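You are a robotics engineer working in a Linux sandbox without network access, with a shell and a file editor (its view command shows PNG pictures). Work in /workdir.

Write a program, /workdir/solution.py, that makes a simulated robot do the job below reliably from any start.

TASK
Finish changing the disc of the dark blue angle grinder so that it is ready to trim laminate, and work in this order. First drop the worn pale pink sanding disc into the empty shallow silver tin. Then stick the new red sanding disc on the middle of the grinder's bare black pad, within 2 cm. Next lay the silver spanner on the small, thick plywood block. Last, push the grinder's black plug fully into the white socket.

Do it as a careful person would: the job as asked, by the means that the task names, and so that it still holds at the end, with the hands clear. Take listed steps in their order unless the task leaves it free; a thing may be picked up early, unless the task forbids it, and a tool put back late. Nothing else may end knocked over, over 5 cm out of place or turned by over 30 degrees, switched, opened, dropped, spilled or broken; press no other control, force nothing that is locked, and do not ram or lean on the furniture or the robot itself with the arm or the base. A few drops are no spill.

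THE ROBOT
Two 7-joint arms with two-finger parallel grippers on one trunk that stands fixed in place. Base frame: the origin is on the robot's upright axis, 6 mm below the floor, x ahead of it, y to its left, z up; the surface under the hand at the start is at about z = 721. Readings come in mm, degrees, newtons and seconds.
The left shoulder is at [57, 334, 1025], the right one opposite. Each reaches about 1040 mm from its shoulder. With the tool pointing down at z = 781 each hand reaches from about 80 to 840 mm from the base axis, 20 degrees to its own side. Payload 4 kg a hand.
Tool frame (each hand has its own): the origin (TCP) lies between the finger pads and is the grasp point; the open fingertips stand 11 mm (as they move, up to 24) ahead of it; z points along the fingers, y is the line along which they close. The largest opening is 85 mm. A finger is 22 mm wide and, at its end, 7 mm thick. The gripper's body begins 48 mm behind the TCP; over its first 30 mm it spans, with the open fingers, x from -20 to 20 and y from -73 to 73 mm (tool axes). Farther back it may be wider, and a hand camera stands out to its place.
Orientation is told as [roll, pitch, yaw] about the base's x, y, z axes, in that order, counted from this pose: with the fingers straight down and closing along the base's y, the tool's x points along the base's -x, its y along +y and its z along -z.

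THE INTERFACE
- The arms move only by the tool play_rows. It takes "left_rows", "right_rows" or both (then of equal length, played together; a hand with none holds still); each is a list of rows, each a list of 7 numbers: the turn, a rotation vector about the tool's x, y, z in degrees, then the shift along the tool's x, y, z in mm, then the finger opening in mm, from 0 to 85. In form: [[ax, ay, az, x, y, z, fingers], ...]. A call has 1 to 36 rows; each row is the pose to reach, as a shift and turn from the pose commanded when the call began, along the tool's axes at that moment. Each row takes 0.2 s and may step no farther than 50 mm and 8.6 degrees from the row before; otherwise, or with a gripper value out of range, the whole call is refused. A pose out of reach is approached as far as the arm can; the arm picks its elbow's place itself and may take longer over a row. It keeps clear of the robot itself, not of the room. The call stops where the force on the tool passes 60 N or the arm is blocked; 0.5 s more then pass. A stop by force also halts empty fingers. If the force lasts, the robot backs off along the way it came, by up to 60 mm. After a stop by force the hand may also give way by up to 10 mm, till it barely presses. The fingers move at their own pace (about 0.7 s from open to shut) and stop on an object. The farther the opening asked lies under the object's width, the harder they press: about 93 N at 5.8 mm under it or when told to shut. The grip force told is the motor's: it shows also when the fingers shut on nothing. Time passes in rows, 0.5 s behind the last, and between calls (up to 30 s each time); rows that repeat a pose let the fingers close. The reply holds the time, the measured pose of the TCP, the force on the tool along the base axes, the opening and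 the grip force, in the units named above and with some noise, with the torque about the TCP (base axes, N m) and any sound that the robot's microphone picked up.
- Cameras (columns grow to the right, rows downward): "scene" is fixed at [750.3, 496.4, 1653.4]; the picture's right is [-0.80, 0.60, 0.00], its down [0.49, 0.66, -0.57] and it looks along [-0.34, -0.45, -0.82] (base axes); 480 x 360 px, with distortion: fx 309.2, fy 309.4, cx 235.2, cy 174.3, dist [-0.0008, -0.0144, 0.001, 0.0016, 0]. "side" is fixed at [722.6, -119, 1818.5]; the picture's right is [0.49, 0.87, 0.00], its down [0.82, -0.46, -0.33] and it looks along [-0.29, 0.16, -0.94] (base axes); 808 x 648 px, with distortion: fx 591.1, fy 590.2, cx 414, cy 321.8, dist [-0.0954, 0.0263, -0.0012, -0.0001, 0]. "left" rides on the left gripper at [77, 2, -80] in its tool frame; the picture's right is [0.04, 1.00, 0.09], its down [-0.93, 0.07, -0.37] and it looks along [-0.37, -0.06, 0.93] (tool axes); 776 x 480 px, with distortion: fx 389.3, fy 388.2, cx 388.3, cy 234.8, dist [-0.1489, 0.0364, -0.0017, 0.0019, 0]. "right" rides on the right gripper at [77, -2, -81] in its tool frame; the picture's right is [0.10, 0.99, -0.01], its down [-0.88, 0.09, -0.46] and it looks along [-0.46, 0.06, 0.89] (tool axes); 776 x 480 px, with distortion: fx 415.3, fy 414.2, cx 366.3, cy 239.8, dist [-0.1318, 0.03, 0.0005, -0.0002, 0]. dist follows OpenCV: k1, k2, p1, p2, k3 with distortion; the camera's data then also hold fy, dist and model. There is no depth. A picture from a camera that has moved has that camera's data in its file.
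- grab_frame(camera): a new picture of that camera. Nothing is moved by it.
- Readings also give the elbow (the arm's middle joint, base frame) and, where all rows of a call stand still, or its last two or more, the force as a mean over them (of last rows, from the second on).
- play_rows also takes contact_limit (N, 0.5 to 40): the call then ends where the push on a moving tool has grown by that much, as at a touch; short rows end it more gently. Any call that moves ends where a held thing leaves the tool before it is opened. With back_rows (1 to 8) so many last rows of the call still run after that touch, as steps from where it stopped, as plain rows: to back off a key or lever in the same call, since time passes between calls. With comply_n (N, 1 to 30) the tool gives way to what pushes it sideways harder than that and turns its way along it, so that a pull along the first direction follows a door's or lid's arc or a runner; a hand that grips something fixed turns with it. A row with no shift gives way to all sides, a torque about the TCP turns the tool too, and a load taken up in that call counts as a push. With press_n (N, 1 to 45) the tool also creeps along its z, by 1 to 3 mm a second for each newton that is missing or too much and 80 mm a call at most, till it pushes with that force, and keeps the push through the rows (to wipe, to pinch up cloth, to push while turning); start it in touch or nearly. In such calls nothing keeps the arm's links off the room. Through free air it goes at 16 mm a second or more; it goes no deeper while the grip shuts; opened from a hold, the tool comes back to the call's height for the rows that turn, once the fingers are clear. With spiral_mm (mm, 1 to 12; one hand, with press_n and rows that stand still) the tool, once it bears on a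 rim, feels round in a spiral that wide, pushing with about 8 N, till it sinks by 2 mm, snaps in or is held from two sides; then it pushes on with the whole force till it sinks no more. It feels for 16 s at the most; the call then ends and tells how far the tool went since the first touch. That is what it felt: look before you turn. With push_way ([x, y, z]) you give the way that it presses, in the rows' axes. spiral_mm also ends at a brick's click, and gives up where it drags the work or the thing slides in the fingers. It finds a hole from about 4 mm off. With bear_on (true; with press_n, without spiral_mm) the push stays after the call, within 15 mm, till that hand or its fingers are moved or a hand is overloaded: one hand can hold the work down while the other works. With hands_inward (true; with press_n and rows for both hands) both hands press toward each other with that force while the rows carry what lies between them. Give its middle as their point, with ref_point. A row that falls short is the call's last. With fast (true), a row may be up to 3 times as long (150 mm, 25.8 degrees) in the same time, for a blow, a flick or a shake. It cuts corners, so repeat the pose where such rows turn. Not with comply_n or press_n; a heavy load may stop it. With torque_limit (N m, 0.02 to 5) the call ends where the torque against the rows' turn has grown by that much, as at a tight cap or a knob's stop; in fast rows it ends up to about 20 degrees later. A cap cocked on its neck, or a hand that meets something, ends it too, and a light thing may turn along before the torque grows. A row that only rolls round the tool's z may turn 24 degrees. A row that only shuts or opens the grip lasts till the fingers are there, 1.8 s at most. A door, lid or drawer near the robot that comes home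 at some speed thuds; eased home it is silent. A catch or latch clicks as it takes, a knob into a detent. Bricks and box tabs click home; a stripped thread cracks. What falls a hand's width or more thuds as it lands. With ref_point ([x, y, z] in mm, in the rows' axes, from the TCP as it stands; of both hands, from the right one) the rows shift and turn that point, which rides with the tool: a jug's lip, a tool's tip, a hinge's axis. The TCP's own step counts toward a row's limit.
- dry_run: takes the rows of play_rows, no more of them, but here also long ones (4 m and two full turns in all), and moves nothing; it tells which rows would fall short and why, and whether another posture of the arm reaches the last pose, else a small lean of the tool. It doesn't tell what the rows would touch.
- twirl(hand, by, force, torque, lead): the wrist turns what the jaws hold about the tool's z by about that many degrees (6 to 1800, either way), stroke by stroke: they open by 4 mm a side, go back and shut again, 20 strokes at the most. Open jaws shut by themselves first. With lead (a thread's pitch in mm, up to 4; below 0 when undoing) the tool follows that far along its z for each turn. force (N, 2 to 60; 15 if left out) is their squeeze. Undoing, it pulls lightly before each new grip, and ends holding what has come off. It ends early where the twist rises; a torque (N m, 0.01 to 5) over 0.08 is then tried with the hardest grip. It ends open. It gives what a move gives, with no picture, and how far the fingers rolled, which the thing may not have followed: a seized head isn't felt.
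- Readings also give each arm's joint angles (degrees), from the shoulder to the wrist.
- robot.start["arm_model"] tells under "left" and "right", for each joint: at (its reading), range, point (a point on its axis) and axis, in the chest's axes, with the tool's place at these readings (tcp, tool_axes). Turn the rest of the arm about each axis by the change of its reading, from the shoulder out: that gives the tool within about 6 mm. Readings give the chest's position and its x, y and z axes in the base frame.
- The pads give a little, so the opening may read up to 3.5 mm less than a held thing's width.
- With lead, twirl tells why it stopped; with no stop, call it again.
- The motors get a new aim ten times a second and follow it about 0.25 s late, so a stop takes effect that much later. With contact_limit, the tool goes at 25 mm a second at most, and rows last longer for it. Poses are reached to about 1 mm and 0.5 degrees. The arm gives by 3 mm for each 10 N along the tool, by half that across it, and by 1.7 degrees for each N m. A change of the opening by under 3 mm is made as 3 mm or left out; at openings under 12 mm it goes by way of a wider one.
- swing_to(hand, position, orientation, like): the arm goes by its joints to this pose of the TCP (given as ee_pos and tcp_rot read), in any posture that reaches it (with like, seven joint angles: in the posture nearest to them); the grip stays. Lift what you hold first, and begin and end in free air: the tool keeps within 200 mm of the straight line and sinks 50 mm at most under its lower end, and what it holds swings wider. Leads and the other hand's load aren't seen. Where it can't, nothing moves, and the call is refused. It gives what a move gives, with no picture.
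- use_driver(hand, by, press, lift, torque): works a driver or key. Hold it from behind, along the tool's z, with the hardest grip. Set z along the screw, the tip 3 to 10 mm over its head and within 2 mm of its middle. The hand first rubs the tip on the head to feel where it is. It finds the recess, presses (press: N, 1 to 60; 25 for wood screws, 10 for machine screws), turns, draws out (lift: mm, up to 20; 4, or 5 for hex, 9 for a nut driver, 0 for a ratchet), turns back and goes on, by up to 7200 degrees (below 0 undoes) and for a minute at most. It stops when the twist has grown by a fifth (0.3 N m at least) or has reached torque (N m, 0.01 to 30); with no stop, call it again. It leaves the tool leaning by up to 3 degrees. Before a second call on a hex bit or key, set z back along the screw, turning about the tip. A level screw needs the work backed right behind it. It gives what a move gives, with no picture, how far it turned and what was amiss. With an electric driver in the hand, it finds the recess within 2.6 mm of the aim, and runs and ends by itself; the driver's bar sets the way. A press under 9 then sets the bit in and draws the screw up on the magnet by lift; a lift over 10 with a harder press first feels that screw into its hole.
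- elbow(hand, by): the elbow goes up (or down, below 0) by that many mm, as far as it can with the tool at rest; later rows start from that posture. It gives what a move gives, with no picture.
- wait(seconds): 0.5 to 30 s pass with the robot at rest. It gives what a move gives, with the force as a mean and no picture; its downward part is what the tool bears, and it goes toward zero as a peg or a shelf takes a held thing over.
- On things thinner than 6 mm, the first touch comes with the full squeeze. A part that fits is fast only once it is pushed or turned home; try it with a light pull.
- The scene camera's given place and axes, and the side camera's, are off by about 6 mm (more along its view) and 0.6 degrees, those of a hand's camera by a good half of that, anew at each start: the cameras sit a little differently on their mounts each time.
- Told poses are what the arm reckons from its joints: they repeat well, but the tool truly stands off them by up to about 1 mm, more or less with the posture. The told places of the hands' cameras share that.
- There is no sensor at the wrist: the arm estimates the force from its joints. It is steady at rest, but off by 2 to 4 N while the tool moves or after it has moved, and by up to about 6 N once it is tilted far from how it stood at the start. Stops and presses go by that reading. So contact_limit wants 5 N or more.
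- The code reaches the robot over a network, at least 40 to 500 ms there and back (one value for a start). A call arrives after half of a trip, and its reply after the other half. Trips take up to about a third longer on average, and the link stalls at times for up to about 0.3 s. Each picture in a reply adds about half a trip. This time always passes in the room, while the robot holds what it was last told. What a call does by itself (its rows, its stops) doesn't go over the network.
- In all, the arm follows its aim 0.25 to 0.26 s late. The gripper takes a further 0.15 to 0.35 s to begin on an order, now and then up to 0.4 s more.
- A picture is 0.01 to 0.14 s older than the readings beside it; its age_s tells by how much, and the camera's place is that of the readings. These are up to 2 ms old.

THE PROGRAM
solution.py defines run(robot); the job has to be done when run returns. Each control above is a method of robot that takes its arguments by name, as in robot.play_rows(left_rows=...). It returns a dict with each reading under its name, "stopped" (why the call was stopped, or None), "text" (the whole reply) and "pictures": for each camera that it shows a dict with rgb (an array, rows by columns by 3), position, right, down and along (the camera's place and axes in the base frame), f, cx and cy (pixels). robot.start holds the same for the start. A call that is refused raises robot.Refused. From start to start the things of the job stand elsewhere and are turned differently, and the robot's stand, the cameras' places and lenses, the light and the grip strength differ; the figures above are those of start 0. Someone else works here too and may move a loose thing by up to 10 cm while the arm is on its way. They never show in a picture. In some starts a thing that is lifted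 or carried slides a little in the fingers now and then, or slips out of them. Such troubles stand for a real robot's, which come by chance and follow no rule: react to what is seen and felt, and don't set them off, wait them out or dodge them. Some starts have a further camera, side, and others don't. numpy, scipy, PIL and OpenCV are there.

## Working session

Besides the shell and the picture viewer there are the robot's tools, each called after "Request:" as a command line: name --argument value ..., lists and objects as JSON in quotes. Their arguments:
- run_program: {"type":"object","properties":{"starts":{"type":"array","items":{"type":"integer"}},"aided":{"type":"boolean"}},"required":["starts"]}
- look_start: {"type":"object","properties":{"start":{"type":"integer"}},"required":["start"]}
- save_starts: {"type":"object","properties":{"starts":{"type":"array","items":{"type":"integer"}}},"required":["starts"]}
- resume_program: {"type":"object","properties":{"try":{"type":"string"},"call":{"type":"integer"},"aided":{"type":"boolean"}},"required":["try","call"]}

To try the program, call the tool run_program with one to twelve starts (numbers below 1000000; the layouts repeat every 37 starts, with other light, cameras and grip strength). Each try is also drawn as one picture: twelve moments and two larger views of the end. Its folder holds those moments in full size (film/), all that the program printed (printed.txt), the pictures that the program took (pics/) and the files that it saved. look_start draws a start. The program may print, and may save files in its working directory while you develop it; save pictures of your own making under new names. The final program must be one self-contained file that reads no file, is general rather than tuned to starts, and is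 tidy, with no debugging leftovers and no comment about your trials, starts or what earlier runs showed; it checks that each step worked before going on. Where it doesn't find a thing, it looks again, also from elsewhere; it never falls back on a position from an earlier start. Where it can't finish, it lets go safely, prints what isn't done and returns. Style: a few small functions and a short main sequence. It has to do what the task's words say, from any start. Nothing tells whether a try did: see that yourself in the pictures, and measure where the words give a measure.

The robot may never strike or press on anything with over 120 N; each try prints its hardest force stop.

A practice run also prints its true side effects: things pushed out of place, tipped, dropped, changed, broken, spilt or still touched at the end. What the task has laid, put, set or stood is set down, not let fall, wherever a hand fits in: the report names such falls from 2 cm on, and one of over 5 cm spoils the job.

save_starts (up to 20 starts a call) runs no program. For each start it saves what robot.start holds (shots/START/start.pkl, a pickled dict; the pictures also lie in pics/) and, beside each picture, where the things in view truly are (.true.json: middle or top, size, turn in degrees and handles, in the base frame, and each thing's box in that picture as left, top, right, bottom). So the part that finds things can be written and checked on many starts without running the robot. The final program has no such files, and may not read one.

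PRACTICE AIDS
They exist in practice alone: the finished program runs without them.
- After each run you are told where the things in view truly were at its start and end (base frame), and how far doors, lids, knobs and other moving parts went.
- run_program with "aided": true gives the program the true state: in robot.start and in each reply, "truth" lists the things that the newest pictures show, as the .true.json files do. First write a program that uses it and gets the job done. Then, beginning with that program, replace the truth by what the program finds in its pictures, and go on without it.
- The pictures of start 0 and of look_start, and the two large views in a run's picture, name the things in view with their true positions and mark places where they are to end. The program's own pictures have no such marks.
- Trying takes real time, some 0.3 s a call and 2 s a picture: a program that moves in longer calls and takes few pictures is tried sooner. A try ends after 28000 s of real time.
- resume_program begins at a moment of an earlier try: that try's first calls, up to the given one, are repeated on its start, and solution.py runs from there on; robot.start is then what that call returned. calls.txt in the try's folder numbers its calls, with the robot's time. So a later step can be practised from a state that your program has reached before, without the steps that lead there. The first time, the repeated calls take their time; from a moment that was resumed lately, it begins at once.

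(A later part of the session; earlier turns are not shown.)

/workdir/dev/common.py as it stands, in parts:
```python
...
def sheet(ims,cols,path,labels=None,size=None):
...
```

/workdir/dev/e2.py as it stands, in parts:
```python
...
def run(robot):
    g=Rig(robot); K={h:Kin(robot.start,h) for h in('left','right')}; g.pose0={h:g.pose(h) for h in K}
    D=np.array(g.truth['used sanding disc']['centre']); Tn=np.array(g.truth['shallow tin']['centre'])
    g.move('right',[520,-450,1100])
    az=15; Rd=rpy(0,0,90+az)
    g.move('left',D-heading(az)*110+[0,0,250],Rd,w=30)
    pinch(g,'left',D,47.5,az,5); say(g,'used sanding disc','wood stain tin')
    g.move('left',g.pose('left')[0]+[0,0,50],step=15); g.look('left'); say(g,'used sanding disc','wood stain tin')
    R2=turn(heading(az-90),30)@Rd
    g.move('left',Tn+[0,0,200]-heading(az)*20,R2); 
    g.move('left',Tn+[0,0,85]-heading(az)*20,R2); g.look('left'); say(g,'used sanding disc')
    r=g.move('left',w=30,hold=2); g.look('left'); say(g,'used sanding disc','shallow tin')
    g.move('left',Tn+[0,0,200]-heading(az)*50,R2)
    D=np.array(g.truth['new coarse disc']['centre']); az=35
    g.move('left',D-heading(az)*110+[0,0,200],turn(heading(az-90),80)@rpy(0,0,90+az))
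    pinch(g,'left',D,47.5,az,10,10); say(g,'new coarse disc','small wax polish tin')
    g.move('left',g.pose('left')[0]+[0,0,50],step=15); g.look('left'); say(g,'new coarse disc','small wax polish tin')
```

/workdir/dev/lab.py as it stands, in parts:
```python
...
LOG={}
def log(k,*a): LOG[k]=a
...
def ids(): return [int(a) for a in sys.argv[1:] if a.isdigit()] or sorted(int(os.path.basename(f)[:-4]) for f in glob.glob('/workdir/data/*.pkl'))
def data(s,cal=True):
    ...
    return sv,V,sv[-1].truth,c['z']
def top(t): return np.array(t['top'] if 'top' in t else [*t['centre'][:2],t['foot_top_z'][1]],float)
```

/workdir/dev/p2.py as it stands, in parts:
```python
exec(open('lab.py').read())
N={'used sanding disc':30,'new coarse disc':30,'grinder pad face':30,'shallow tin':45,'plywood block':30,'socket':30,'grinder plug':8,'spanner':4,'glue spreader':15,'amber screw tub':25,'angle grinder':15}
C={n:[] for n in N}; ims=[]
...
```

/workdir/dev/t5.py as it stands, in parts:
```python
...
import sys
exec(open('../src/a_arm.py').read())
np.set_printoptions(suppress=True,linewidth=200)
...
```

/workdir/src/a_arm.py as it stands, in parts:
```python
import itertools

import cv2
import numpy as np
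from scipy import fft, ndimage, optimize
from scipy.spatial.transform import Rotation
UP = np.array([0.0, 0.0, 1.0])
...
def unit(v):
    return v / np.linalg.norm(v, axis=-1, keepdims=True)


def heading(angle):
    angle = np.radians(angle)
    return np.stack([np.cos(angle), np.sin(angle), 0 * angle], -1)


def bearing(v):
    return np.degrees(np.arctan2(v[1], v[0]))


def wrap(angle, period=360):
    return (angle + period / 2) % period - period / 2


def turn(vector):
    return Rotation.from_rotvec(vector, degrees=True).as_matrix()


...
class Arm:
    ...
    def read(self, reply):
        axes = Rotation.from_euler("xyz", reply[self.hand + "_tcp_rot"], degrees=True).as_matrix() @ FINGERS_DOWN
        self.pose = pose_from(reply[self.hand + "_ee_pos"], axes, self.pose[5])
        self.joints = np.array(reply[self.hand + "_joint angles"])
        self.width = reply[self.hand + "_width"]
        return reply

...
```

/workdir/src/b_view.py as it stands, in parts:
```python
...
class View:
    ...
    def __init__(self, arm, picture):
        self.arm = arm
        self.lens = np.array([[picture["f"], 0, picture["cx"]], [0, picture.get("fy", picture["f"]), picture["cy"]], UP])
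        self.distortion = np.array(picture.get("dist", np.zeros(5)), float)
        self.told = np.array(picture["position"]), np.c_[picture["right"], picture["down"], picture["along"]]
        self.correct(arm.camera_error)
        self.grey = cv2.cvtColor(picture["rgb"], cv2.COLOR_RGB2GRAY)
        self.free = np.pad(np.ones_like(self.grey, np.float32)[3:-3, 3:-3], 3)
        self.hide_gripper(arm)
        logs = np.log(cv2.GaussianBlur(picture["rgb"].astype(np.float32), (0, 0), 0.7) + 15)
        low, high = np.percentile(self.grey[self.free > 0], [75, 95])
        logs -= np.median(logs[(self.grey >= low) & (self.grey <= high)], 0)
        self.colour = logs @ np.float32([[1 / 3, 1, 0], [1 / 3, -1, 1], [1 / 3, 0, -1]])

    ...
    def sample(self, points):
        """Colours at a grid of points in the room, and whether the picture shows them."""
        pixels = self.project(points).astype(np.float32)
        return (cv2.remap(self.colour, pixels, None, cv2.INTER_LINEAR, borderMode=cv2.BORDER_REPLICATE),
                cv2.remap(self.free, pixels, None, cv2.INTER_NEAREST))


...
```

View /tmp/a.png

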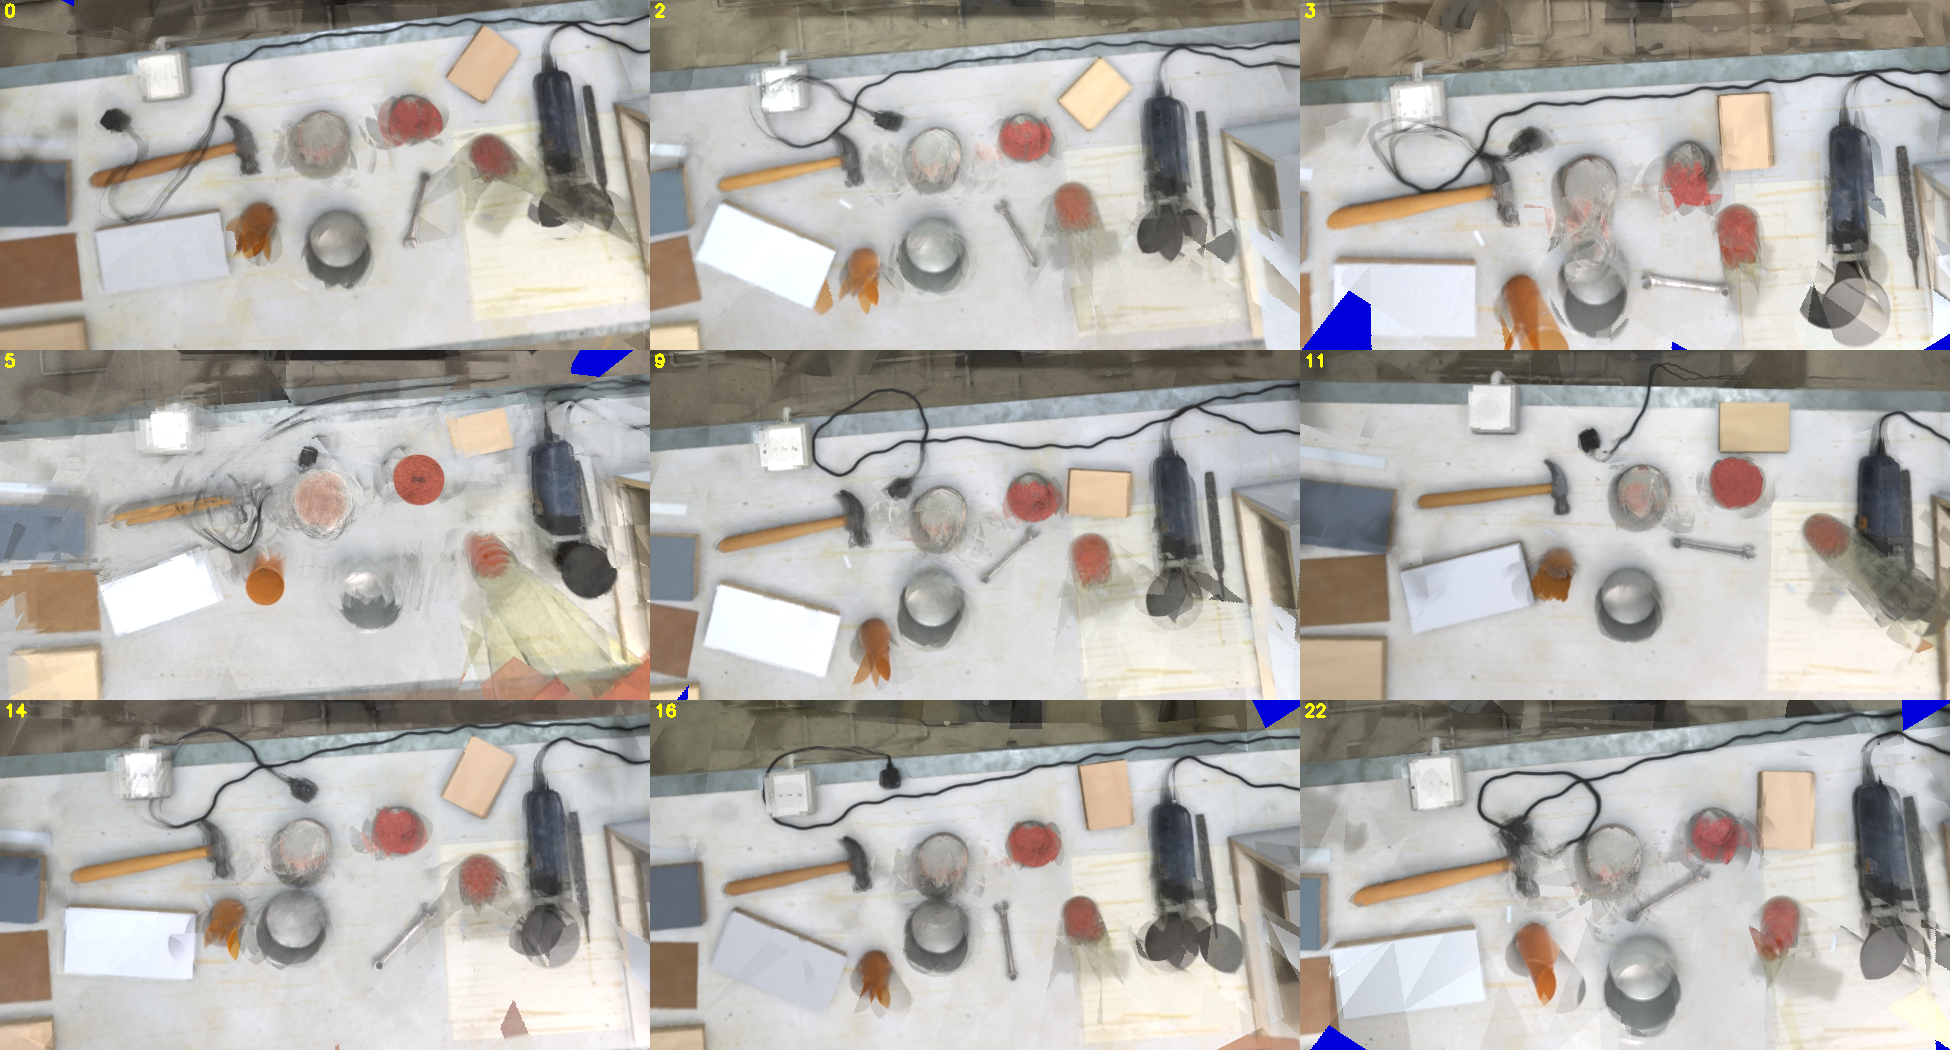

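```bash
cd /workdir/dev; cat > p1.py <<'E'
exec(open('lab.py').read())
for s in ids():
    sv,V,T,z=data(s,False); print(s,z-T['plywood block']['foot_top_z'][0],end='; ')
E
python3 p1.py; cat > p3.py <<'E'
exec(open('lab.py').read())
def rgb(m): return (np.exp(m@np.linalg.inv([[1/3,1,0],[1/3,-1,1],[1/3,0,-1]]))*215-15).clip(0,255).astype(np.uint8)
def patch(v,c,yaw,a,b,res):
    u,w=np.mgrid[-b:b:res,-a:a:res]; return v.sample(c+w[...,None]*heading(yaw)+u[...,None]*heading(yaw-90))
ims=[];sp=[]
for s in (0,3,22,23):
    sv,V,T,z=data(s); t=T['socket']
    for v in [v for v in V if v.tag=='socket'][1:]: ims.append(rgb(patch(v,top(t),t['yaw'],60,60,1/3)[0]))
    t=T['spanner']; sp.append(rgb(patch(sv[3],np.array(t['centre']),t['yaw'],120,30,1/3)[0]))
    print(s,[ (n,T[n].get('size'),top(T[n])[2]-T['plywood block']['foot_top_z'][0]) for n in ('used sanding disc','new coarse disc','grinder pad face','shallow tin','plywood block','spanner','socket','wood stain tin','small wax polish tin')])
sheet(ims,4,'/tmp/a.png'); a=cv2.imread('/tmp/a.png'); sheet(sp,2,'/tmp/a.png'); cv2.imwrite('/tmp/a.png',np.vstack([a,cv2.imread('/tmp/a.png')]))
E
python3 p3.py
```

```text
0 1.0; 2 -0.5; 3 2.0; 5 1.0; 9 -0.5; 11 -1.0; 14 2.5; 16 -0.5; 22 -0.5; 23 2.5; 25 -0.5; 30 1.0; 33 -1.5; 34 -3.5; 36 -2.5; 0 [('used sanding disc', [95.0, 95.0, 1.0], np.float64(114.0)), ('new coarse disc', [95.0, 95.0, 1.0], np.float64(68.0)), ('grinder pad face', [99.0, 99.0], np.float64(96.0)), ('shallow tin', [123.0, 120.0, 49.0], np.float64(49.0)), ('plywood block', [127.0, 91.0, 16.0], np.float64(17.0)), ('spanner', [157.0, 27.0, 8.0], np.float64(9.0)), ('socket', [84.0, 84.0, 22.0], np.float64(41.0)), ('wood stain tin', [103.0, 103.0, 113.0], np.float64(113.0)), ('small wax polish tin', [68.0, 68.0, 66.0], np.float64(66.0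))]
3 [('used sanding disc', [106.0, 106.0, 1.0], np.float64(126.0)), ('new coarse disc', [106.0, 106.0, 1.0], np.float64(81.0)), ('grinder pad face', [110.0, 110.0], np.float64(106.0)), ('shallow tin', [136.0, 133.0, 54.0], np.float64(54.0)), ('plywood block', [145.0, 104.0, 19.0], np.float64(18.0)), ('spanner', [180.0, 31.0, 9.0], np.float64(9.0)), ('socket', [84.0, 84.0, 22.0], np.float64(45.0)), ('wood stain tin', [114.0, 114.0, 125.0], np.float64(125.0)), ('small wax polish tin', [82.0, 82.0, 79.0], np.float64(79.0))]
22 [('used sanding disc', [108.0, 108.0, 2.0], np.float64(128.0)), ('new coarse disc', [108.0, 108.0, 2.0], np.float64(76.0)), ('grinder pad face', [112.0, 112.0], np.float64(108.0)), ('shallow tin', [139.0, 135.0, 55.0], np.float64(55.0)), ('plywood block', [151.0, 107.0, 19.0], np.float64(19.0)), ('spanner', [187.0, 32.0, 10.0], np.float64(10.0)), ('socket', [84.0, 84.0, 22.0], np.float64(46.0)), ('wood stain tin', [116.0, 116.0, 127.0], np.float64(126.0)), ('small wax polish tin', [77.0, 77.0, 74.0], np.float64(74.0))]
23 [('used sanding disc', [93.0, 93.0, 1.0], np.float64(111.0)), ('new coarse disc', [93.0, 93.0, 1.0], np.float64(63.0)), ('grinder pad face', [97.0, 97.0], np.float64(94.0)), ('shallow tin', [120.0, 117.0, 48.0], np.float64(48.0)), ('plywood block', [134.0, 95.0, 17.0], np.float64(18.0)), ('spanner', [166.0, 28.0, 9.0], np.float64(9.0)), ('socket', [84.0, 84.0, 22.0], np.float64(40.0)), ('wood stain tin', [100.0, 100.0, 109.0], np.float64(110.0)), ('small wax polish tin', [64.0, 64.0, 62.0], np.float64(62.0))]
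```

View /tmp/a.png

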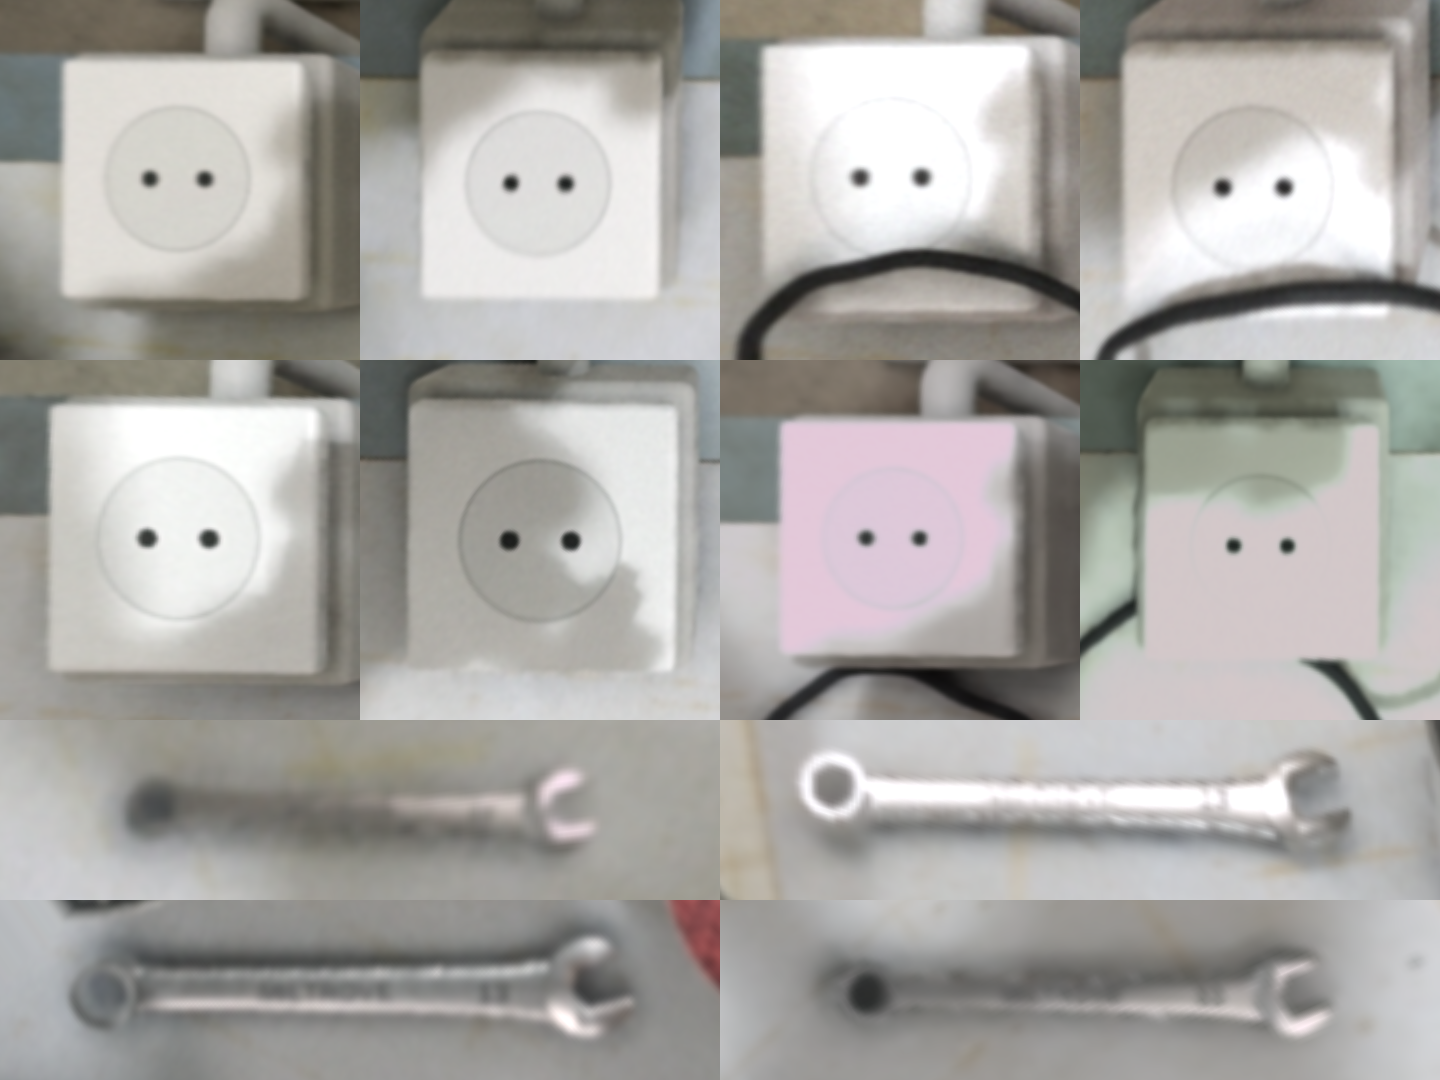

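```bash
cd /workdir/src; python3 - <<'E'
s=open('b_view.py').read()
s=s.replace('''        low, high = np.percentile(self.grey[self.free > 0], [75, 95])
        logs -= np.median(logs[(self.grey >= low) & (self.grey <= high)], 0)
''','''        unclipped = (self.free > 0) & (picture["rgb"].max(2) < 250)
        white = np.median(logs[unclipped & (self.grey >= np.percentile(self.grey[unclipped], 75))], 0)
        logs = np.minimum(logs - white, np.log(np.float32(270)) - white.max())
''')
open('b_view.py','w').write(s)
s=open('a_arm.py').read()
s=s.replace("import itertools\n","import itertools\nfrom collections import namedtuple\n").replace("fft, ndimage, optimize","ndimage, optimize, signal")
open('a_arm.py','w').write(s)
E
cat > c_find.py <<'E'


# ---------------------------------------------------------- finding things

def ring(radius, x=0.0, count=48):
    """An outline: rows of a point and the direction of the edge there."""
    angles = np.arange(count) * 360 / count
    return np.c_[radius * heading(angles) + [x, 0, 0], heading(angles + 90)]


def sides(length, width, count=12):
    """The two long sides of an oblong."""
    return np.array([[x, side * width / 2, 0, -side, 0, 0]
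                     for side in (1, -1) for x in np.linspace(-0.45, 0.45, count) * length])


def oblong(length, width):
    return np.r_[sides(length, width), sides(width, length)[:, [1, 0, 2, 4, 3, 5]] * [1, 1, 1, 1, -1, 1]]


# Usual height over the bench, outline and colour of a thing's top. The outline repeats after a turn
# by period; patch is the radius within which the colour holds, and spread how far it may differ.
Kind = namedtuple("Kind", "name height outline period patch colour spread")
WORN = Kind("worn disc", 118, ring(49), 0, 36, (-0.35, 0.22, 0.09), (0.5, 0.12, 0.12))
NEW = Kind("new disc", 72, ring(49), 0, 36, (-0.65, 0.55, 0.08), (0.5, 0.2, 0.2))
PAD = Kind("grinder pad", 100, ring(52), 0, 36, (-1.1, 0, 0.02), (0.55, 0.1, 0.1))
TIN = Kind("shallow tin", 51, ring(62), 0, 45, (-0.45, 0, 0.02), (0.5, 0.1, 0.1))
TUB = Kind("screw tub", 76, ring(36), 0, 25, (-0.9, 0.45, 0.62), (0.6, 0.25, 0.3))
BLOCK = Kind("plywood block", 18, oblong(136, 97), 180, 40, (-0.1, 0.11, 0.16), (0.45, 0.08, 0.09))
SPANNER = Kind("spanner", 5, np.r_[sides(125, 14, 14), ring(10.5, -73, 12), ring(14, 70, 16)[2:-1]],
               360, 6, (-0.25, 0, 0), (0.6, 0.1, 0.1))
SOCKET = Kind("socket", 43, np.r_[oblong(83, 83), ring(2.9, -9.6, 12), ring(2.9, 9.6, 12)],
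              180, 30, (0.05, 0, 0), (0.6, 0.12, 0.12))

# A thing as found; support is the share of its outline that the best views show.
Thing = namedtuple("Thing", "kind place axes scale support", defaults=[0])


def likeness(colours, kind):
    return np.exp(-0.5 * (((colours - np.float32(kind.colour)) / np.float32(kind.spread)) ** 2).sum(-1) ** 2)


def level_grid(centre, reach, z, pitch=2.0):
    x, y = np.mgrid[-reach[0]:reach[0]:pitch, -reach[1]:reach[1]:pitch]
    return np.dstack([x + centre[0], y + centre[1], np.full_like(x, z)])


def overlay(views, grid, kind):
    """Lay the views on a level grid: the edges that they agree on (as doubled angles), and the kind's colour."""
    edges, colour, seen = 0, 0, 0
    for view in views:
        colours, free = view.sample(grid)
        slope = cv2.Sobel(colours, -1, 0, 1) + 1j * cv2.Sobel(colours, -1, 1, 0)
        edge = slope ** 2 @ np.float32([1, 2, 2])
        edges += free * edge / (np.abs(edge) + 0.08)
        colour += free * likeness(colours, kind)
        seen += free
    return edges / (seen + 0.5), colour / (seen + 0.1)


def search(kind, views, grids, scales):
    """The place, turn and size at which the views best show the kind's outline round its colour."""
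    best, half = Thing(kind, None, None, None, -1), int(np.abs(kind.outline).max() * max(scales) / 2) + 3
    for grid in grids:
        edges, colour = overlay(views, grid, kind)
        colour = np.sqrt(cv2.blur(colour, (kind.patch, kind.patch)).clip(0))
        for scale, yaw in itertools.product(scales, np.arange(0, kind.period or 1, 5)):
            axes = turn(UP * yaw)
            cells = np.rint(half - scale * kind.outline[:, :3] @ axes.T / 2).astype(int)
            stamp = np.zeros((2 * half + 1,) * 2, np.complex64)
            np.add.at(stamp, (cells[:, 0], cells[:, 1]), -(kind.outline[:, 3:] @ axes.T @ [1, -1j, 0]) ** 2)
            score = signal.fftconvolve(edges, ndimage.gaussian_filter(stamp, 0.6), "same").real * colour / len(cells)
            if score.max() > best.support:
                best = Thing(kind, grid.reshape(-1, 3)[score.argmax()], axes, scale, score.max())
    return best


def trace_edges(thing, view, reach):
    """Points of the thing's outline, their outward ways, how far along these an edge lies, and its strength."""
    outline = thing.kind.outline
    if callable(outline):
        outline = outline((view.place - thing.place) @ thing.axes / thing.scale)
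    points = thing.place + thing.scale * outline[:, :3] @ thing.axes.T
    outward = unit(np.cross(outline[:, 3:] @ thing.axes.T, view.place - points))
    pixel = np.linalg.norm(view.place - thing.place) / view.lens[0, 0]
    reach = max(reach, 2 * pixel)
    offsets = np.arange(-int(4 * reach / pixel) - 4, int(4 * reach / pixel) + 5) * pixel / 4
    colours, free = view.sample(points[:, None] + outward[:, None] * offsets[:, None])
    rise, offsets = colours[:, 8:] - colours[:, :-8], offsets[4:-4]
    if callable(thing.kind.outline):
        strength = rise[..., 0].clip(0) * (colours[:, :-8, 0] < -0.6)
    else:
        strength = np.sqrt(rise ** 2 @ [1, 2, 2])
    strength *= free.min(1, keepdims=True) * (strength == ndimage.maximum_filter1d(strength, 3, mode="constant", cval=9))
    peak = (strength * np.exp(-(offsets / reach) ** 2)).argmax(1)
    strength = strength[np.arange(len(peak)), peak] ** 2
    return points, outward / pixel, offsets[peak] / pixel, strength / (strength + 0.005)


def fit(thing, views, slack, reaches=(6, 4, 3, 2, 1)):
    """Move a thing till its outline lies on the views' edges. slack: how far its place (mm),
    its turn (degrees) and its scale may be off."""
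    slack = np.r_[slack[:3], np.radians(slack[3:6]), slack[6]]
    moved = np.zeros(7)
    for reach in reaches:
        points, outward, offset, strength = map(np.array, zip(*[trace_edges(thing, view, reach) for view in views]))
        lever = points - thing.place
        rates = np.dstack([outward, np.cross(lever, outward), (lever * outward).sum(2)]) * slack
        step = np.zeros(7)
        for tolerance in (reach, reach / 2, 0.7):
            weight = strength / (1 + ((offset - rates @ step) / max(tolerance, 0.7)) ** 2)
            step = np.linalg.solve(np.einsum("vn,vni,vnj", weight, rates, rates) + 10 * np.eye(7),
                                   np.einsum("vn,vni", weight * offset, rates) - 10 * moved)
        moved += step
        shares = np.sort((strength * (np.abs(offset - rates @ step) < 1.2)).mean(1))
        step = step * slack
        thing = Thing(thing.kind, thing.place + step[:3], turn(np.degrees(step[3:6])) @ thing.axes,
                      thing.scale * (1 + step[6]), shares[-3:].mean())
    return thing


def find(kind, views, bench, centre=(600, -30), reach=(360, 640)):
    heights = kind.height + 7.0 * np.arange(-(kind.height // 60), kind.height // 60 + 1)
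    grids = [level_grid(centre, reach, bench + height) for height in heights]
    rough = search(kind, views, grids, [0.92, 0.96, 1, 1.05, 1.1])
    log("rough", rough.support)
    return fit(rough, views, [20, 20, 2 + kind.height / 10, 0, 0, 10, 0.1])
E
cd ../dev; cat > p4.py <<'E'
exec(open('lab.py').read())
N={'used sanding disc':WORN,'new coarse disc':NEW,'grinder pad face':PAD,'shallow tin':TIN,'plywood block':BLOCK,'socket':SOCKET,'spanner':SPANNER,'amber screw tub':TUB}
only=[a for a in sys.argv[1:] if not a.isdigit()]
if only: N={n:k for n,k in N.items() if any(o in n for o in only)}
R={n:[] for n in N}
for s in ids():
    sv,V,T,z=data(s)
    for n,k in N.items():
        if n not in T: continue
        t0=time.time(); f=find(k,sv,z); e=f.place-top(T[n])
        row=[*e,wrap(bearing(f.axes[:,0])-T[n]['yaw'],180) if k.period else 0,f.scale*np.ptp(k.outline[:,0])-T[n]['size'][0],LOG['rough'][0],f.support,time.time()-t0]
        if np.abs(e).max()>8: print('BAD',s,n,np.array(row))
        else: R[n].append(row)
for n in N: print(n,'\n',np.min(R[n],0),'\n',np.max(R[n],0))
E
python3 p4.py
```

```text
Traceback (most recent call last):
  File "/workdir/dev/p4.py", line 10, in <module>
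    t0=time.time(); f=find(k,sv,z); e=f.place-top(T[n])
                      ~~~~^^^^^^^^
  File "/workdir/src/c_find.py", line 125, in find
    rough = search(kind, views, grids, [0.92, 0.96, 1, 1.05, 1.1])
  File "/workdir/src/c_find.py", line 71, in search
    np.add.at(stamp, (cells[:, 0], cells[:, 1]), -(kind.outline[:, 3:] @ axes.T @ [1, -1j, 0]) ** 2)
    ~~~~~~~~~^^^^^^^^^^^^^^^^^^^^^^^^^^^^^^^^^^^^^^^^^^^^^^^^^^^^^^^^^^^^^^^^^^^^^^^^^^^^^^^^^^^^^^^
IndexError: index 81 is out of bounds for axis 0 with size 81
```

```bash
cd /workdir/dev; sed -i 's/int(np.abs(kind.outline).max() \* max(scales) \/ 2) + 3/int(np.linalg.norm(kind.outline, axis=1).max() * max(scales) \/ 2) + 3/' ../src/c_find.py; python3 p4.py
```

```text
BAD 0 spanner [-357.81 -151.32   -3.88  -71.33   20.9     0.43    0.66    4.1 ]
BAD 2 spanner [-390.47  191.74   -4.08   63.3    32.93    0.51    0.58    4.31]
BAD 3 spanner [-384.65 -141.1    -2.22    9.33   -5.89    0.46    0.39    3.64]
BAD 5 spanner [-472.51   21.04   -4.35  -75.61   11.95    0.46    0.55    3.91]
BAD 14 spanner [-366.3  -148.3    -2.2   -42.37  -20.15    0.38    0.56    3.12]
BAD 22 spanner [-249.14 -267.5    -5.72  -27.12  -26.14    0.44    0.54    4.05]
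BAD 23 spanner [-364.56  -91.31   -2.3    47.24   13.02    0.48    0.63    4.56]
BAD 25 spanner [-294.37  473.14   -5.9    75.95   -8.89    0.43    0.58    3.28]
BAD 33 spanner [ 33.96 402.58  -4.52 -52.47  -4.6    0.37   0.61   4.05]
BAD 34 grinder pad face [ 2.71 -1.37 -8.    0.   -4.37  0.43  0.71  0.89]
used sanding disc 
 [ 0.31 -0.94 -3.4   0.   -2.24  0.6   0.55  0.86] 
 [ 2.95  1.23  3.19  0.   -0.29  0.71  0.85  2.49]
new coarse disc 
 [-1.49 -1.91 -2.22  0.   -2.72  0.78  0.94  0.91] 
 [ 0.67  0.71  3.28  0.   -1.3   0.88  0.99  1.95]
grinder pad face 
 [-2.25 -1.52 -4.46  0.   -4.84  0.31  0.53  0.98] 
 [ 1.75  1.07  2.36  0.   -3.63  0.73  0.97  1.97]
shallow tin 
 [-1.85 -1.62 -4.51  0.   -5.94  0.58  0.58  0.29] 
 [ 1.16  2.2   1.15  0.   -4.28  0.68  0.95  0.71]
plywood block 
 [-1.99 -1.42 -3.19 -0.56 -0.52  0.61  0.84  1.49] 
 [1.24 0.51 2.7  0.37 0.55 0.76 0.95 3.26]
socket 
 [-1.43 -1.55 -3.94 -0.44 -6.77  0.49  0.66  1.2 ] 
 [0.49 0.71 2.97 0.59 5.36 0.67 0.96 2.12]
spanner 
 [-2.55 -0.1  -6.81 -0.71 -6.54  0.43  0.73  2.46] 
 [ 0.48  0.6  -3.42  0.53 -1.24  0.51  0.78  4.68]
amber screw tub 
 [-0.73 -1.41 -1.55  0.   -3.93  0.66  0.58  0.85] 
 [ 0.22  1.39  0.87  0.   -2.67  0.8   0.98  1.29]
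```

```bash
cd /workdir/src; python3 - <<'E'
s=open('c_find.py').read()
i=s.index('def search'); j=s.index('def trace_edges')
s=s[:i]+'''def search(kind, views, grids, scales, count=3):
    """The few places, with turn and size, where the views best show the kind's outline round its colour."""
    rows, columns = grids[0].shape[:2]
    best, guesses, which = np.zeros((rows, columns)), [], np.zeros((rows, columns), int)

    def along(padded, points):
        return (padded[i:i + rows, j:j + columns] for i, j, _ in np.rint(60 + points / 2).astype(int))

    for grid in grids:
        edges, colour = (np.pad(layer, 60) for layer in overlay(views, grid, kind))
        for scale, yaw in itertools.product(scales, np.arange(0, kind.period or 1, 5)):
            axes = turn(UP * yaw)
            points, ways = scale * kind.outline[:, :3] @ axes.T, kind.outline[:, 3:] @ axes.T
            score = -sum(layer * complex(x, -y) ** 2 for layer, (x, y, _) in zip(along(edges, points), ways)).real
            score *= sum(along(colour, points + kind.inset * np.cross(UP, ways))) / len(points) ** 2
            which[score > best], best = len(guesses), np.maximum(best, score)
            guesses.append((grid, axes, scale))
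    for _ in range(count):
        i, j = np.unravel_index(best.argmax(), best.shape)
        grid, axes, scale = guesses[which[i, j]]
        yield Thing(kind, grid[i, j], axes, scale, best[i, j])
        best[max(i - 25, 0):i + 25, max(j - 25, 0):j + 25] = 0


'''+s[j:]
s=s.replace("patch is the radius within which the colour holds","the colour holds inset mm inside it").replace("period patch colour","period inset colour")
for a,b in [("ring(49), 0, 36","ring(49), 0, 15"),("ring(52), 0, 36","ring(50), 0, 15"),("ring(62), 0, 45","ring(60), 0, 15"),("ring(36), 0, 25","ring(35), 0, 10"),("180, 40,","180, 15,"),("360, 6, (-0.25, 0, 0), (0.6,","360, 7, (-0.2, 0, 0), (0.4,"),("180, 30,","180, 12,")]:
    assert a in s; s=s.replace(a,b)
s=s.replace('''    rough = search(kind, views, grids, [0.92, 0.96, 1, 1.05, 1.1])
    log("rough", rough.support)
''','''    rough, rival = search(kind, views, grids, [0.92, 0.96, 1, 1.05, 1.1], 2)
    log("rough", rough.support, rival.support)
''')
s=s.replace('''
# A thing as found''','''PLUG = Kind("plug", 28, ring(21), 0, 12, (-1.3, 0, 0), (0.55, 0.12, 0.12))

# A thing as found''')
open('c_find.py','w').write(s)
E
cd ../dev; sed -i "s/LOG\['rough'\]\[0\]/LOG['rough'][0],LOG['rough'][1],LOG['rough'][1]\/LOG['rough'][0]/; s/'amber screw tub':TUB}/'amber screw tub':TUB,'grinder plug':PLUG}/; s/np.abs(e).max()>8/np.abs(e[:2]).max()>12/" p4.py; python3 p4.py
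```

```text
BAD 0 spanner [-356.94 -160.34   -4.07  -71.06    2.11    0.38    0.38    0.99    0.72    5.77]
BAD 2 spanner [-390.59  190.39   -3.98   63.1    35.09    0.49    0.47    0.94    0.62    4.73]
BAD 3 spanner [-384.65 -141.1    -2.22    9.33   -5.89    0.47    0.43    0.93    0.39    4.96]
BAD 5 spanner [-471.52   12.7    -3.85  -75.27    9.48    0.42    0.39    0.92    0.59    4.51]
BAD 9 spanner [-238.04  -66.65   -4.09  -48.29   -2.37    0.36    0.35    0.97    0.46    5.31]
BAD 11 spanner [ 156.08 -711.76   -5.19   12.79  -10.32    0.39    0.37    0.96    0.49    6.64]
BAD 14 spanner [-374.28  -83.37   -1.83  -37.53    0.04    0.31    0.31    0.99    0.48    5.16]
BAD 16 spanner [-332.2    -4.15   -5.29   86.31   -3.13    0.39    0.39    0.99    0.56    5.16]
BAD 22 spanner [-249.   -269.67   -5.68  -26.78  -33.      0.45    0.37    0.83    0.51    6.67]
BAD 22 grinder plug [126.49 722.69 -20.18   0.     6.33   0.2    0.16   0.82   0.46   0.35]
BAD 23 spanner [-361.71 -138.31   -2.23   47.77  -22.29    0.42    0.42    0.99    0.68    5.32]
BAD 25 spanner [-307.55  -34.42   -5.4    82.84  -21.9     0.35    0.34    0.96    0.45    4.46]
BAD 33 spanner [-121.56 -443.65   -5.19   37.43  -20.8     0.32    0.29    0.9     0.49    4.8 ]
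BAD 33 grinder plug [345.99 370.07 -12.43   0.     4.19   0.19   0.12   0.61   0.51   0.33]
used sanding disc 
 [-0.79 -0.94 -3.36  0.   -2.22  0.62  0.03  0.05  0.55  0.91] 
 [ 2.95  1.23  3.19  0.   -0.11  0.73  0.12  0.18  0.85  2.17]
new coarse disc 
 [-1.49 -1.91 -2.22  0.   -2.72  0.78  0.02  0.03  0.94  0.89] 
 [ 0.67  0.71  3.28  0.   -1.3   0.91  0.23  0.27  0.99  1.69]
grinder pad face 
 [-2.22 -1.52 -8.01  0.   -4.82  0.23  0.06  0.08  0.54  0.87] 
 [ 2.73  1.06  2.12  0.   -3.65  0.79  0.19  0.43  0.97  1.82]
shallow tin 
 [-1.81 -1.63 -4.56  0.   -5.97  0.51  0.15  0.27  0.58  0.3 ] 
 [ 1.2   2.29  1.06  0.   -4.24  0.62  0.34  0.61  0.95  0.62]
plywood block 
 [-1.99 -1.42 -3.19 -0.56 -0.56  0.56  0.1   0.13  0.84  2.22] 
 [1.24 0.51 2.7  0.35 0.55 0.77 0.57 0.74 0.95 3.7 ]
socket 
 [-1.43 -1.55 -3.94 -0.44 -6.77  0.53  0.15  0.21  0.66  2.99] 
 [0.49 0.7  2.97 0.59 5.36 0.79 0.21 0.36 0.96 5.64]
spanner 
 [-2.12 -0.14 -6.81 -0.71 -6.54  0.32  0.3   0.92  0.74  5.36] 
 [ 0.42  0.69 -4.27  0.33 -1.42  0.33  0.33  0.98  0.78  6.51]
amber screw tub 
 [-0.69 -1.38 -1.55  0.   -3.96  0.56  0.04  0.05  0.58  1.22] 
 [ 0.23  1.41  0.82  0.   -2.68  0.82  0.08  0.13  0.98  2.16]
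grinder plug 
 [ -6.85  -5.73 -27.42   0.     3.37   0.27   0.14   0.24   0.46   0.31] 
 [ 3.51  5.37 -7.57  0.   10.66  0.62  0.27  0.87  0.77  0.73]
```

```bash
cd /workdir/dev; cat > p5.py <<'E'
exec(open('lab.py').read())
ims=[];EE=[];LL=[]
for s in ids():
    sv,V,T,z=data(s); t=T['spanner']; k=t['size'][0]/166
    u,w=np.mgrid[-40:40:2.,-120:120:2.]; g=np.array([*t['centre'][:2],z+4])+k*w[...,None]*heading(t['yaw'])+k*u[...,None]*heading(t['yaw']-90)
    e,c=overlay(sv,g,SPANNER); m=np.nanmedian([np.where(f>0,a[...,0],np.nan) for a,f in [v.sample(g) for v in sv]],0); EE.append(e); LL.append(m-np.median(m))
EE.append(np.mean(EE,0)); LL.append(np.mean(LL,0))
for e,m in zip(EE,LL):
    hsv=np.dstack([(np.angle(e)%(2*np.pi))*90/np.pi,np.full(e.shape,255),np.abs(e)*255]).astype(np.uint8)
    ims+=[cv2.cvtColor(hsv,cv2.COLOR_HSV2RGB),(200+m*300).clip(0,255).astype(np.uint8)]
sheet(ims,4,'/tmp/a.png',None,(360,120))
E
python3 p5.py
```

```text
(no output)
```

View /tmp/a.png

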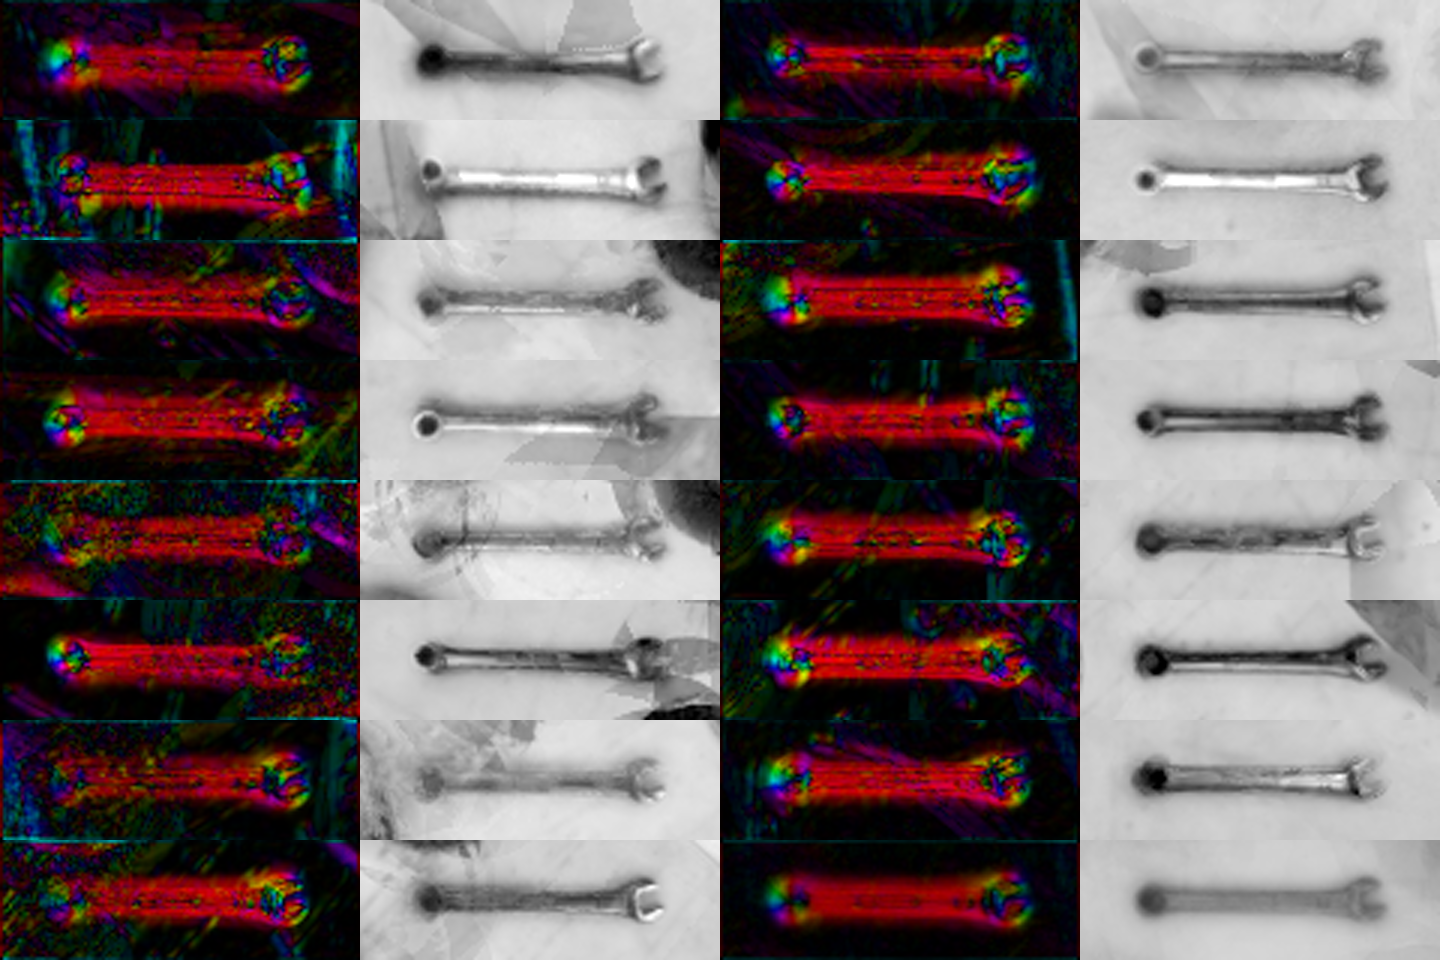

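```bash
cd /workdir/src; python3 - <<'E'
s=open('c_find.py').read()
s=s.replace("np.r_[sides(125, 14, 14), ring(10.5, -73, 12), ring(14, 70, 16)[2:-1]]","np.r_[sides(110, 15, 10), ring(10.5, -73, 20)[3:-2], ring(14, 70, 20)[np.r_[-8:-1, 2:9]]]").replace('Kind("spanner", 5,','Kind("spanner", 4,')
s=s.replace("return edges / (seen + 0.5), colour / (seen + 0.1)","return edges / (seen + 0.5), cv2.erode(colour / (seen + 0.1), np.ones((7, 7)))")
open('c_find.py','w').write(s)
E
cd ../dev; python3 p4.py
```

```text
BAD 0 spanner [  39.   -736.91   -3.62  -75.75   -2.89    0.33    0.31    0.94    0.38    4.55]
BAD 2 spanner [-377.8    60.22   -4.85   65.4     7.27    0.34    0.33    0.96    0.52    4.16]
BAD 3 spanner [-383.51 -139.62   -3.17   10.31  -11.31    0.42    0.38    0.89    0.48    5.46]
BAD 5 spanner [-456.48 -123.48   -4.08  -74.98   -9.63    0.31    0.29    0.96    0.48    5.41]
BAD 9 spanner [-250.61  -73.58   -4.81  -38.57   24.72    0.35    0.33    0.92    0.48    7.84]
BAD 14 spanner [  42.19 -704.06   -2.99   47.19   -7.69    0.26    0.26    0.99    0.46    5.91]
BAD 16 spanner [-326.09  -67.97   -5.61  -88.33   17.55    0.34    0.27    0.81    0.48    3.86]
BAD 22 spanner [-251.49 -263.47   -5.82  -30.23  -24.37    0.39    0.31    0.79    0.47    7.7 ]
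BAD 22 grinder plug [125.66 723.17 -19.38   0.     6.66   0.17   0.12   0.7    0.42   0.59]
BAD 23 spanner [-346.25  -23.65   -2.86   42.7     2.73    0.3     0.3     0.99    0.42    4.57]
BAD 25 spanner [-275.52  192.77   -5.95   74.34  -17.98    0.27    0.26    1.      0.38    5.16]
BAD 33 grinder plug [345.49 367.69 -11.51   0.     3.46   0.16   0.06   0.38   0.49   1.11]
BAD 36 spanner [ -16.89 -440.46   -8.47   44.48   25.6     0.25    0.24    1.      0.46    7.49]
used sanding disc 
 [-0.79 -0.94 -3.41  0.   -2.24  0.51  0.02  0.04  0.55  0.92] 
 [ 2.95  1.35  3.19  0.   -0.11  0.68  0.1   0.17  0.85  3.28]
new coarse disc 
 [-1.49 -1.91 -2.22  0.   -2.72  0.73  0.01  0.02  0.94  0.94] 
 [ 0.67  0.71  3.28  0.   -1.3   0.89  0.09  0.11  0.99  2.22]
grinder pad face 
 [-2.22 -1.52 -8.01  0.   -4.82  0.17  0.04  0.05  0.54  0.93] 
 [ 2.73  1.03  2.12  0.   -3.65  0.77  0.16  0.44  0.97  2.97]
shallow tin 
 [-1.81 -1.63 -4.56  0.   -5.97  0.43  0.14  0.28  0.58  0.31] 
 [ 1.2   2.29  1.06  0.   -4.24  0.57  0.3   0.6   0.95  0.92]
plywood block 
 [-1.99 -1.42 -3.19 -0.56 -0.56  0.48  0.08  0.14  0.84  2.2 ] 
 [1.24 0.51 2.7  0.37 0.55 0.66 0.56 0.84 0.95 6.59]
socket 
 [-1.43 -1.55 -3.94 -0.44 -6.77  0.39  0.14  0.22  0.66  3.21] 
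 [0.49 0.72 2.97 0.59 5.36 0.69 0.18 0.4  0.96 7.5 ]
spanner 
 [-2.17 -0.72 -6.79 -2.98 -5.77  0.25  0.23  0.84  0.7   5.9 ] 
 [ 1.2   0.36 -4.74  0.34  1.05  0.32  0.31  0.98  0.84  8.41]
amber screw tub 
 [-0.69 -1.32 -1.47  0.   -4.09  0.46  0.02  0.04  0.58  1.49] 
 [ 0.2   1.45  0.82  0.   -2.68  0.74  0.05  0.06  0.98  1.99]
grinder plug 
 [ -6.85  -5.73 -27.34   0.     3.37   0.21   0.12   0.24   0.46   0.3 ] 
 [ 3.51  5.52 -9.55  0.   10.38  0.56  0.25  0.99  0.79  1.02]
```

```bash
cd /workdir/src; python3 - <<'E'
s=open('c_find.py').read()
i=s.index('def search'); j=s.index('    for _ in range(count)')
s=s[:i]+'''def search(kind, views, grids, scales, count=3):
    """The few places, with turn and size, where the views best show the kind's outline round its colour."""
    rows, columns = grids[0].shape[:2]
    best, guesses, which = np.zeros((rows, columns), np.float32), [], np.zeros((rows, columns), int)
    lengthwise = np.abs(kind.outline[:, 3]) > 0.7

    def mean(padded, points, factors):
        cells = np.rint(60 + points / 2).astype(int)
        total = sum(padded[i:i + rows, j:j + columns] * factor for (i, j, _), factor in zip(cells, factors.tolist()))
        return total.real.clip(0) / len(cells)

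    for grid in grids:
        edges, colour = (np.pad(layer, 60) for layer in overlay(views, grid, kind))
        for scale, yaw in itertools.product(scales, np.arange(0, kind.period or 1, 5)):
            axes = turn(UP * yaw)
            points, ways = scale * kind.outline[:, :3] @ axes.T, kind.outline[:, 3:] @ axes.T
            score = mean(colour, (points + kind.inset * np.cross(UP, ways))[::2], np.ones(len(points)))
            for part in (lengthwise, ~lengthwise):
                score *= np.sqrt(mean(edges, points[part], -(ways[part] @ [1, -1j, 0]) ** 2))
            which[score > best], best = len(guesses), np.maximum(best, score)
            guesses.append((grid, axes, scale))
'''+s[j:]
s=s.replace('log("rough", rough.support, rival.support)','log("rough", rough.support, rival.support, rival)')
open('c_find.py','w').write(s)
E
cd ../dev; python3 p4.py spanner socket shallow; cat > p6.py <<'E'
exec(open('lab.py').read())
for s in (0,11,23,14,5):
    sv,V,T,z=data(s); f=find(BLOCK,sv,z); r=fit(LOG['rough'][2],sv,[20,20,8,0,0,10,.1]); print(s,np.array(LOG['rough'][:2]),f.support,r.place-[0,0,z],r.scale,r.support)
    print({n:(t.get('centre'),t.get('size')) for n,t in V[-1].truth.items() if t.get('centre',[0,0])[1]<-450})
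E
python3 p6.py
```

```text
BAD 0 spanner [-212.02 -401.96   -4.16    6.38    7.1     0.22    0.2     0.91    0.47    8.12]
BAD 3 spanner [-14.6   -8.67  -3.02   3.82 -24.63   0.25   0.23   0.94   0.42   5.36]
BAD 9 spanner [-246.48  -77.08   -4.8   -40.7    17.93    0.32    0.29    0.91    0.39   16.54]
BAD 14 spanner [-337.06 -383.79   -3.21  -43.36   -9.78    0.27    0.22    0.8     0.43    9.9 ]
BAD 22 spanner [-238.51  -74.87   -5.64  -14.91  -24.21    0.23    0.23    0.99    0.36    6.7 ]
BAD 25 spanner [-317.48 -204.5    -5.74   74.42   -7.7     0.28    0.23    0.8     0.37    5.39]
BAD 30 spanner [-334.7  -332.45   -3.47   79.33    8.87    0.24    0.23    0.98    0.33    7.01]
BAD 36 spanner [ 11.51 389.74  -7.87 -40.02  -2.24   0.23   0.23   0.99   0.48   7.93]
shallow tin 
 [-1.81 -1.63 -4.56  0.   -5.97  0.43  0.11  0.23  0.58  0.32] 
 [ 1.2   2.29  1.06  0.   -4.24  0.57  0.31  0.6   0.95  1.17]
socket 
 [-1.43 -1.55 -3.94 -0.44 -6.77  0.38  0.12  0.18  0.66  3.36] 
 [0.49 0.7  2.97 0.59 5.36 0.7  0.18 0.4  0.96 7.6 ]
spanner 
 [-2.72 -1.84 -6.79 -2.98 -5.75  0.23  0.2   0.73  0.64  5.13] 
 [ 0.23  0.36 -2.66  0.59 -0.25  0.3   0.27  0.96  0.84  9.29]
0 [0.63 0.2 ] 0.9037265877501262 [ 929.79 -581.87   17.51] 0.9068504625232823 0.29690186893864734
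{'grinder plug': ([485.0, -458.0, 741.0], [34.0, 38.0, 41.0]), 'white edging strip': ([534.0, -740.0, 722.0], [341.0, 22.0, 1.0]), 'grey drawer front': ([634.0, -685.0, 728.0], [248.0, 124.0, 14.0]), 'laminate piece': ([797.0, -640.0, 722.0], [196.0, 138.0, 1.0])}
11 [0.67 0.52] 0.913765644586151 [ 887.53 -575.73   15.48] 0.976826530439994 0.7192339162991158
{'grey drawer front': ([576.0, -637.0, 719.0], [245.0, 123.0, 14.0])}
23 [0.54 0.16] 0.8812314526683861 [389.29 233.45  17.11] 0.984665668757155 0.48677579073340205
{'grey drawer front': ([622.0, -650.0, 707.0], [241.0, 121.0, 14.0])}
14 [0.64 0.13] 0.9327716924425159 [ 946.99 -635.05   15.05] 0.8984300285739152 0.3303841354920461
{}
5 [0.61 0.1 ] 0.9210639826292324 [394.55 375.01  18.46] 0.9952263559510596 0.3878820116420914
{}
```

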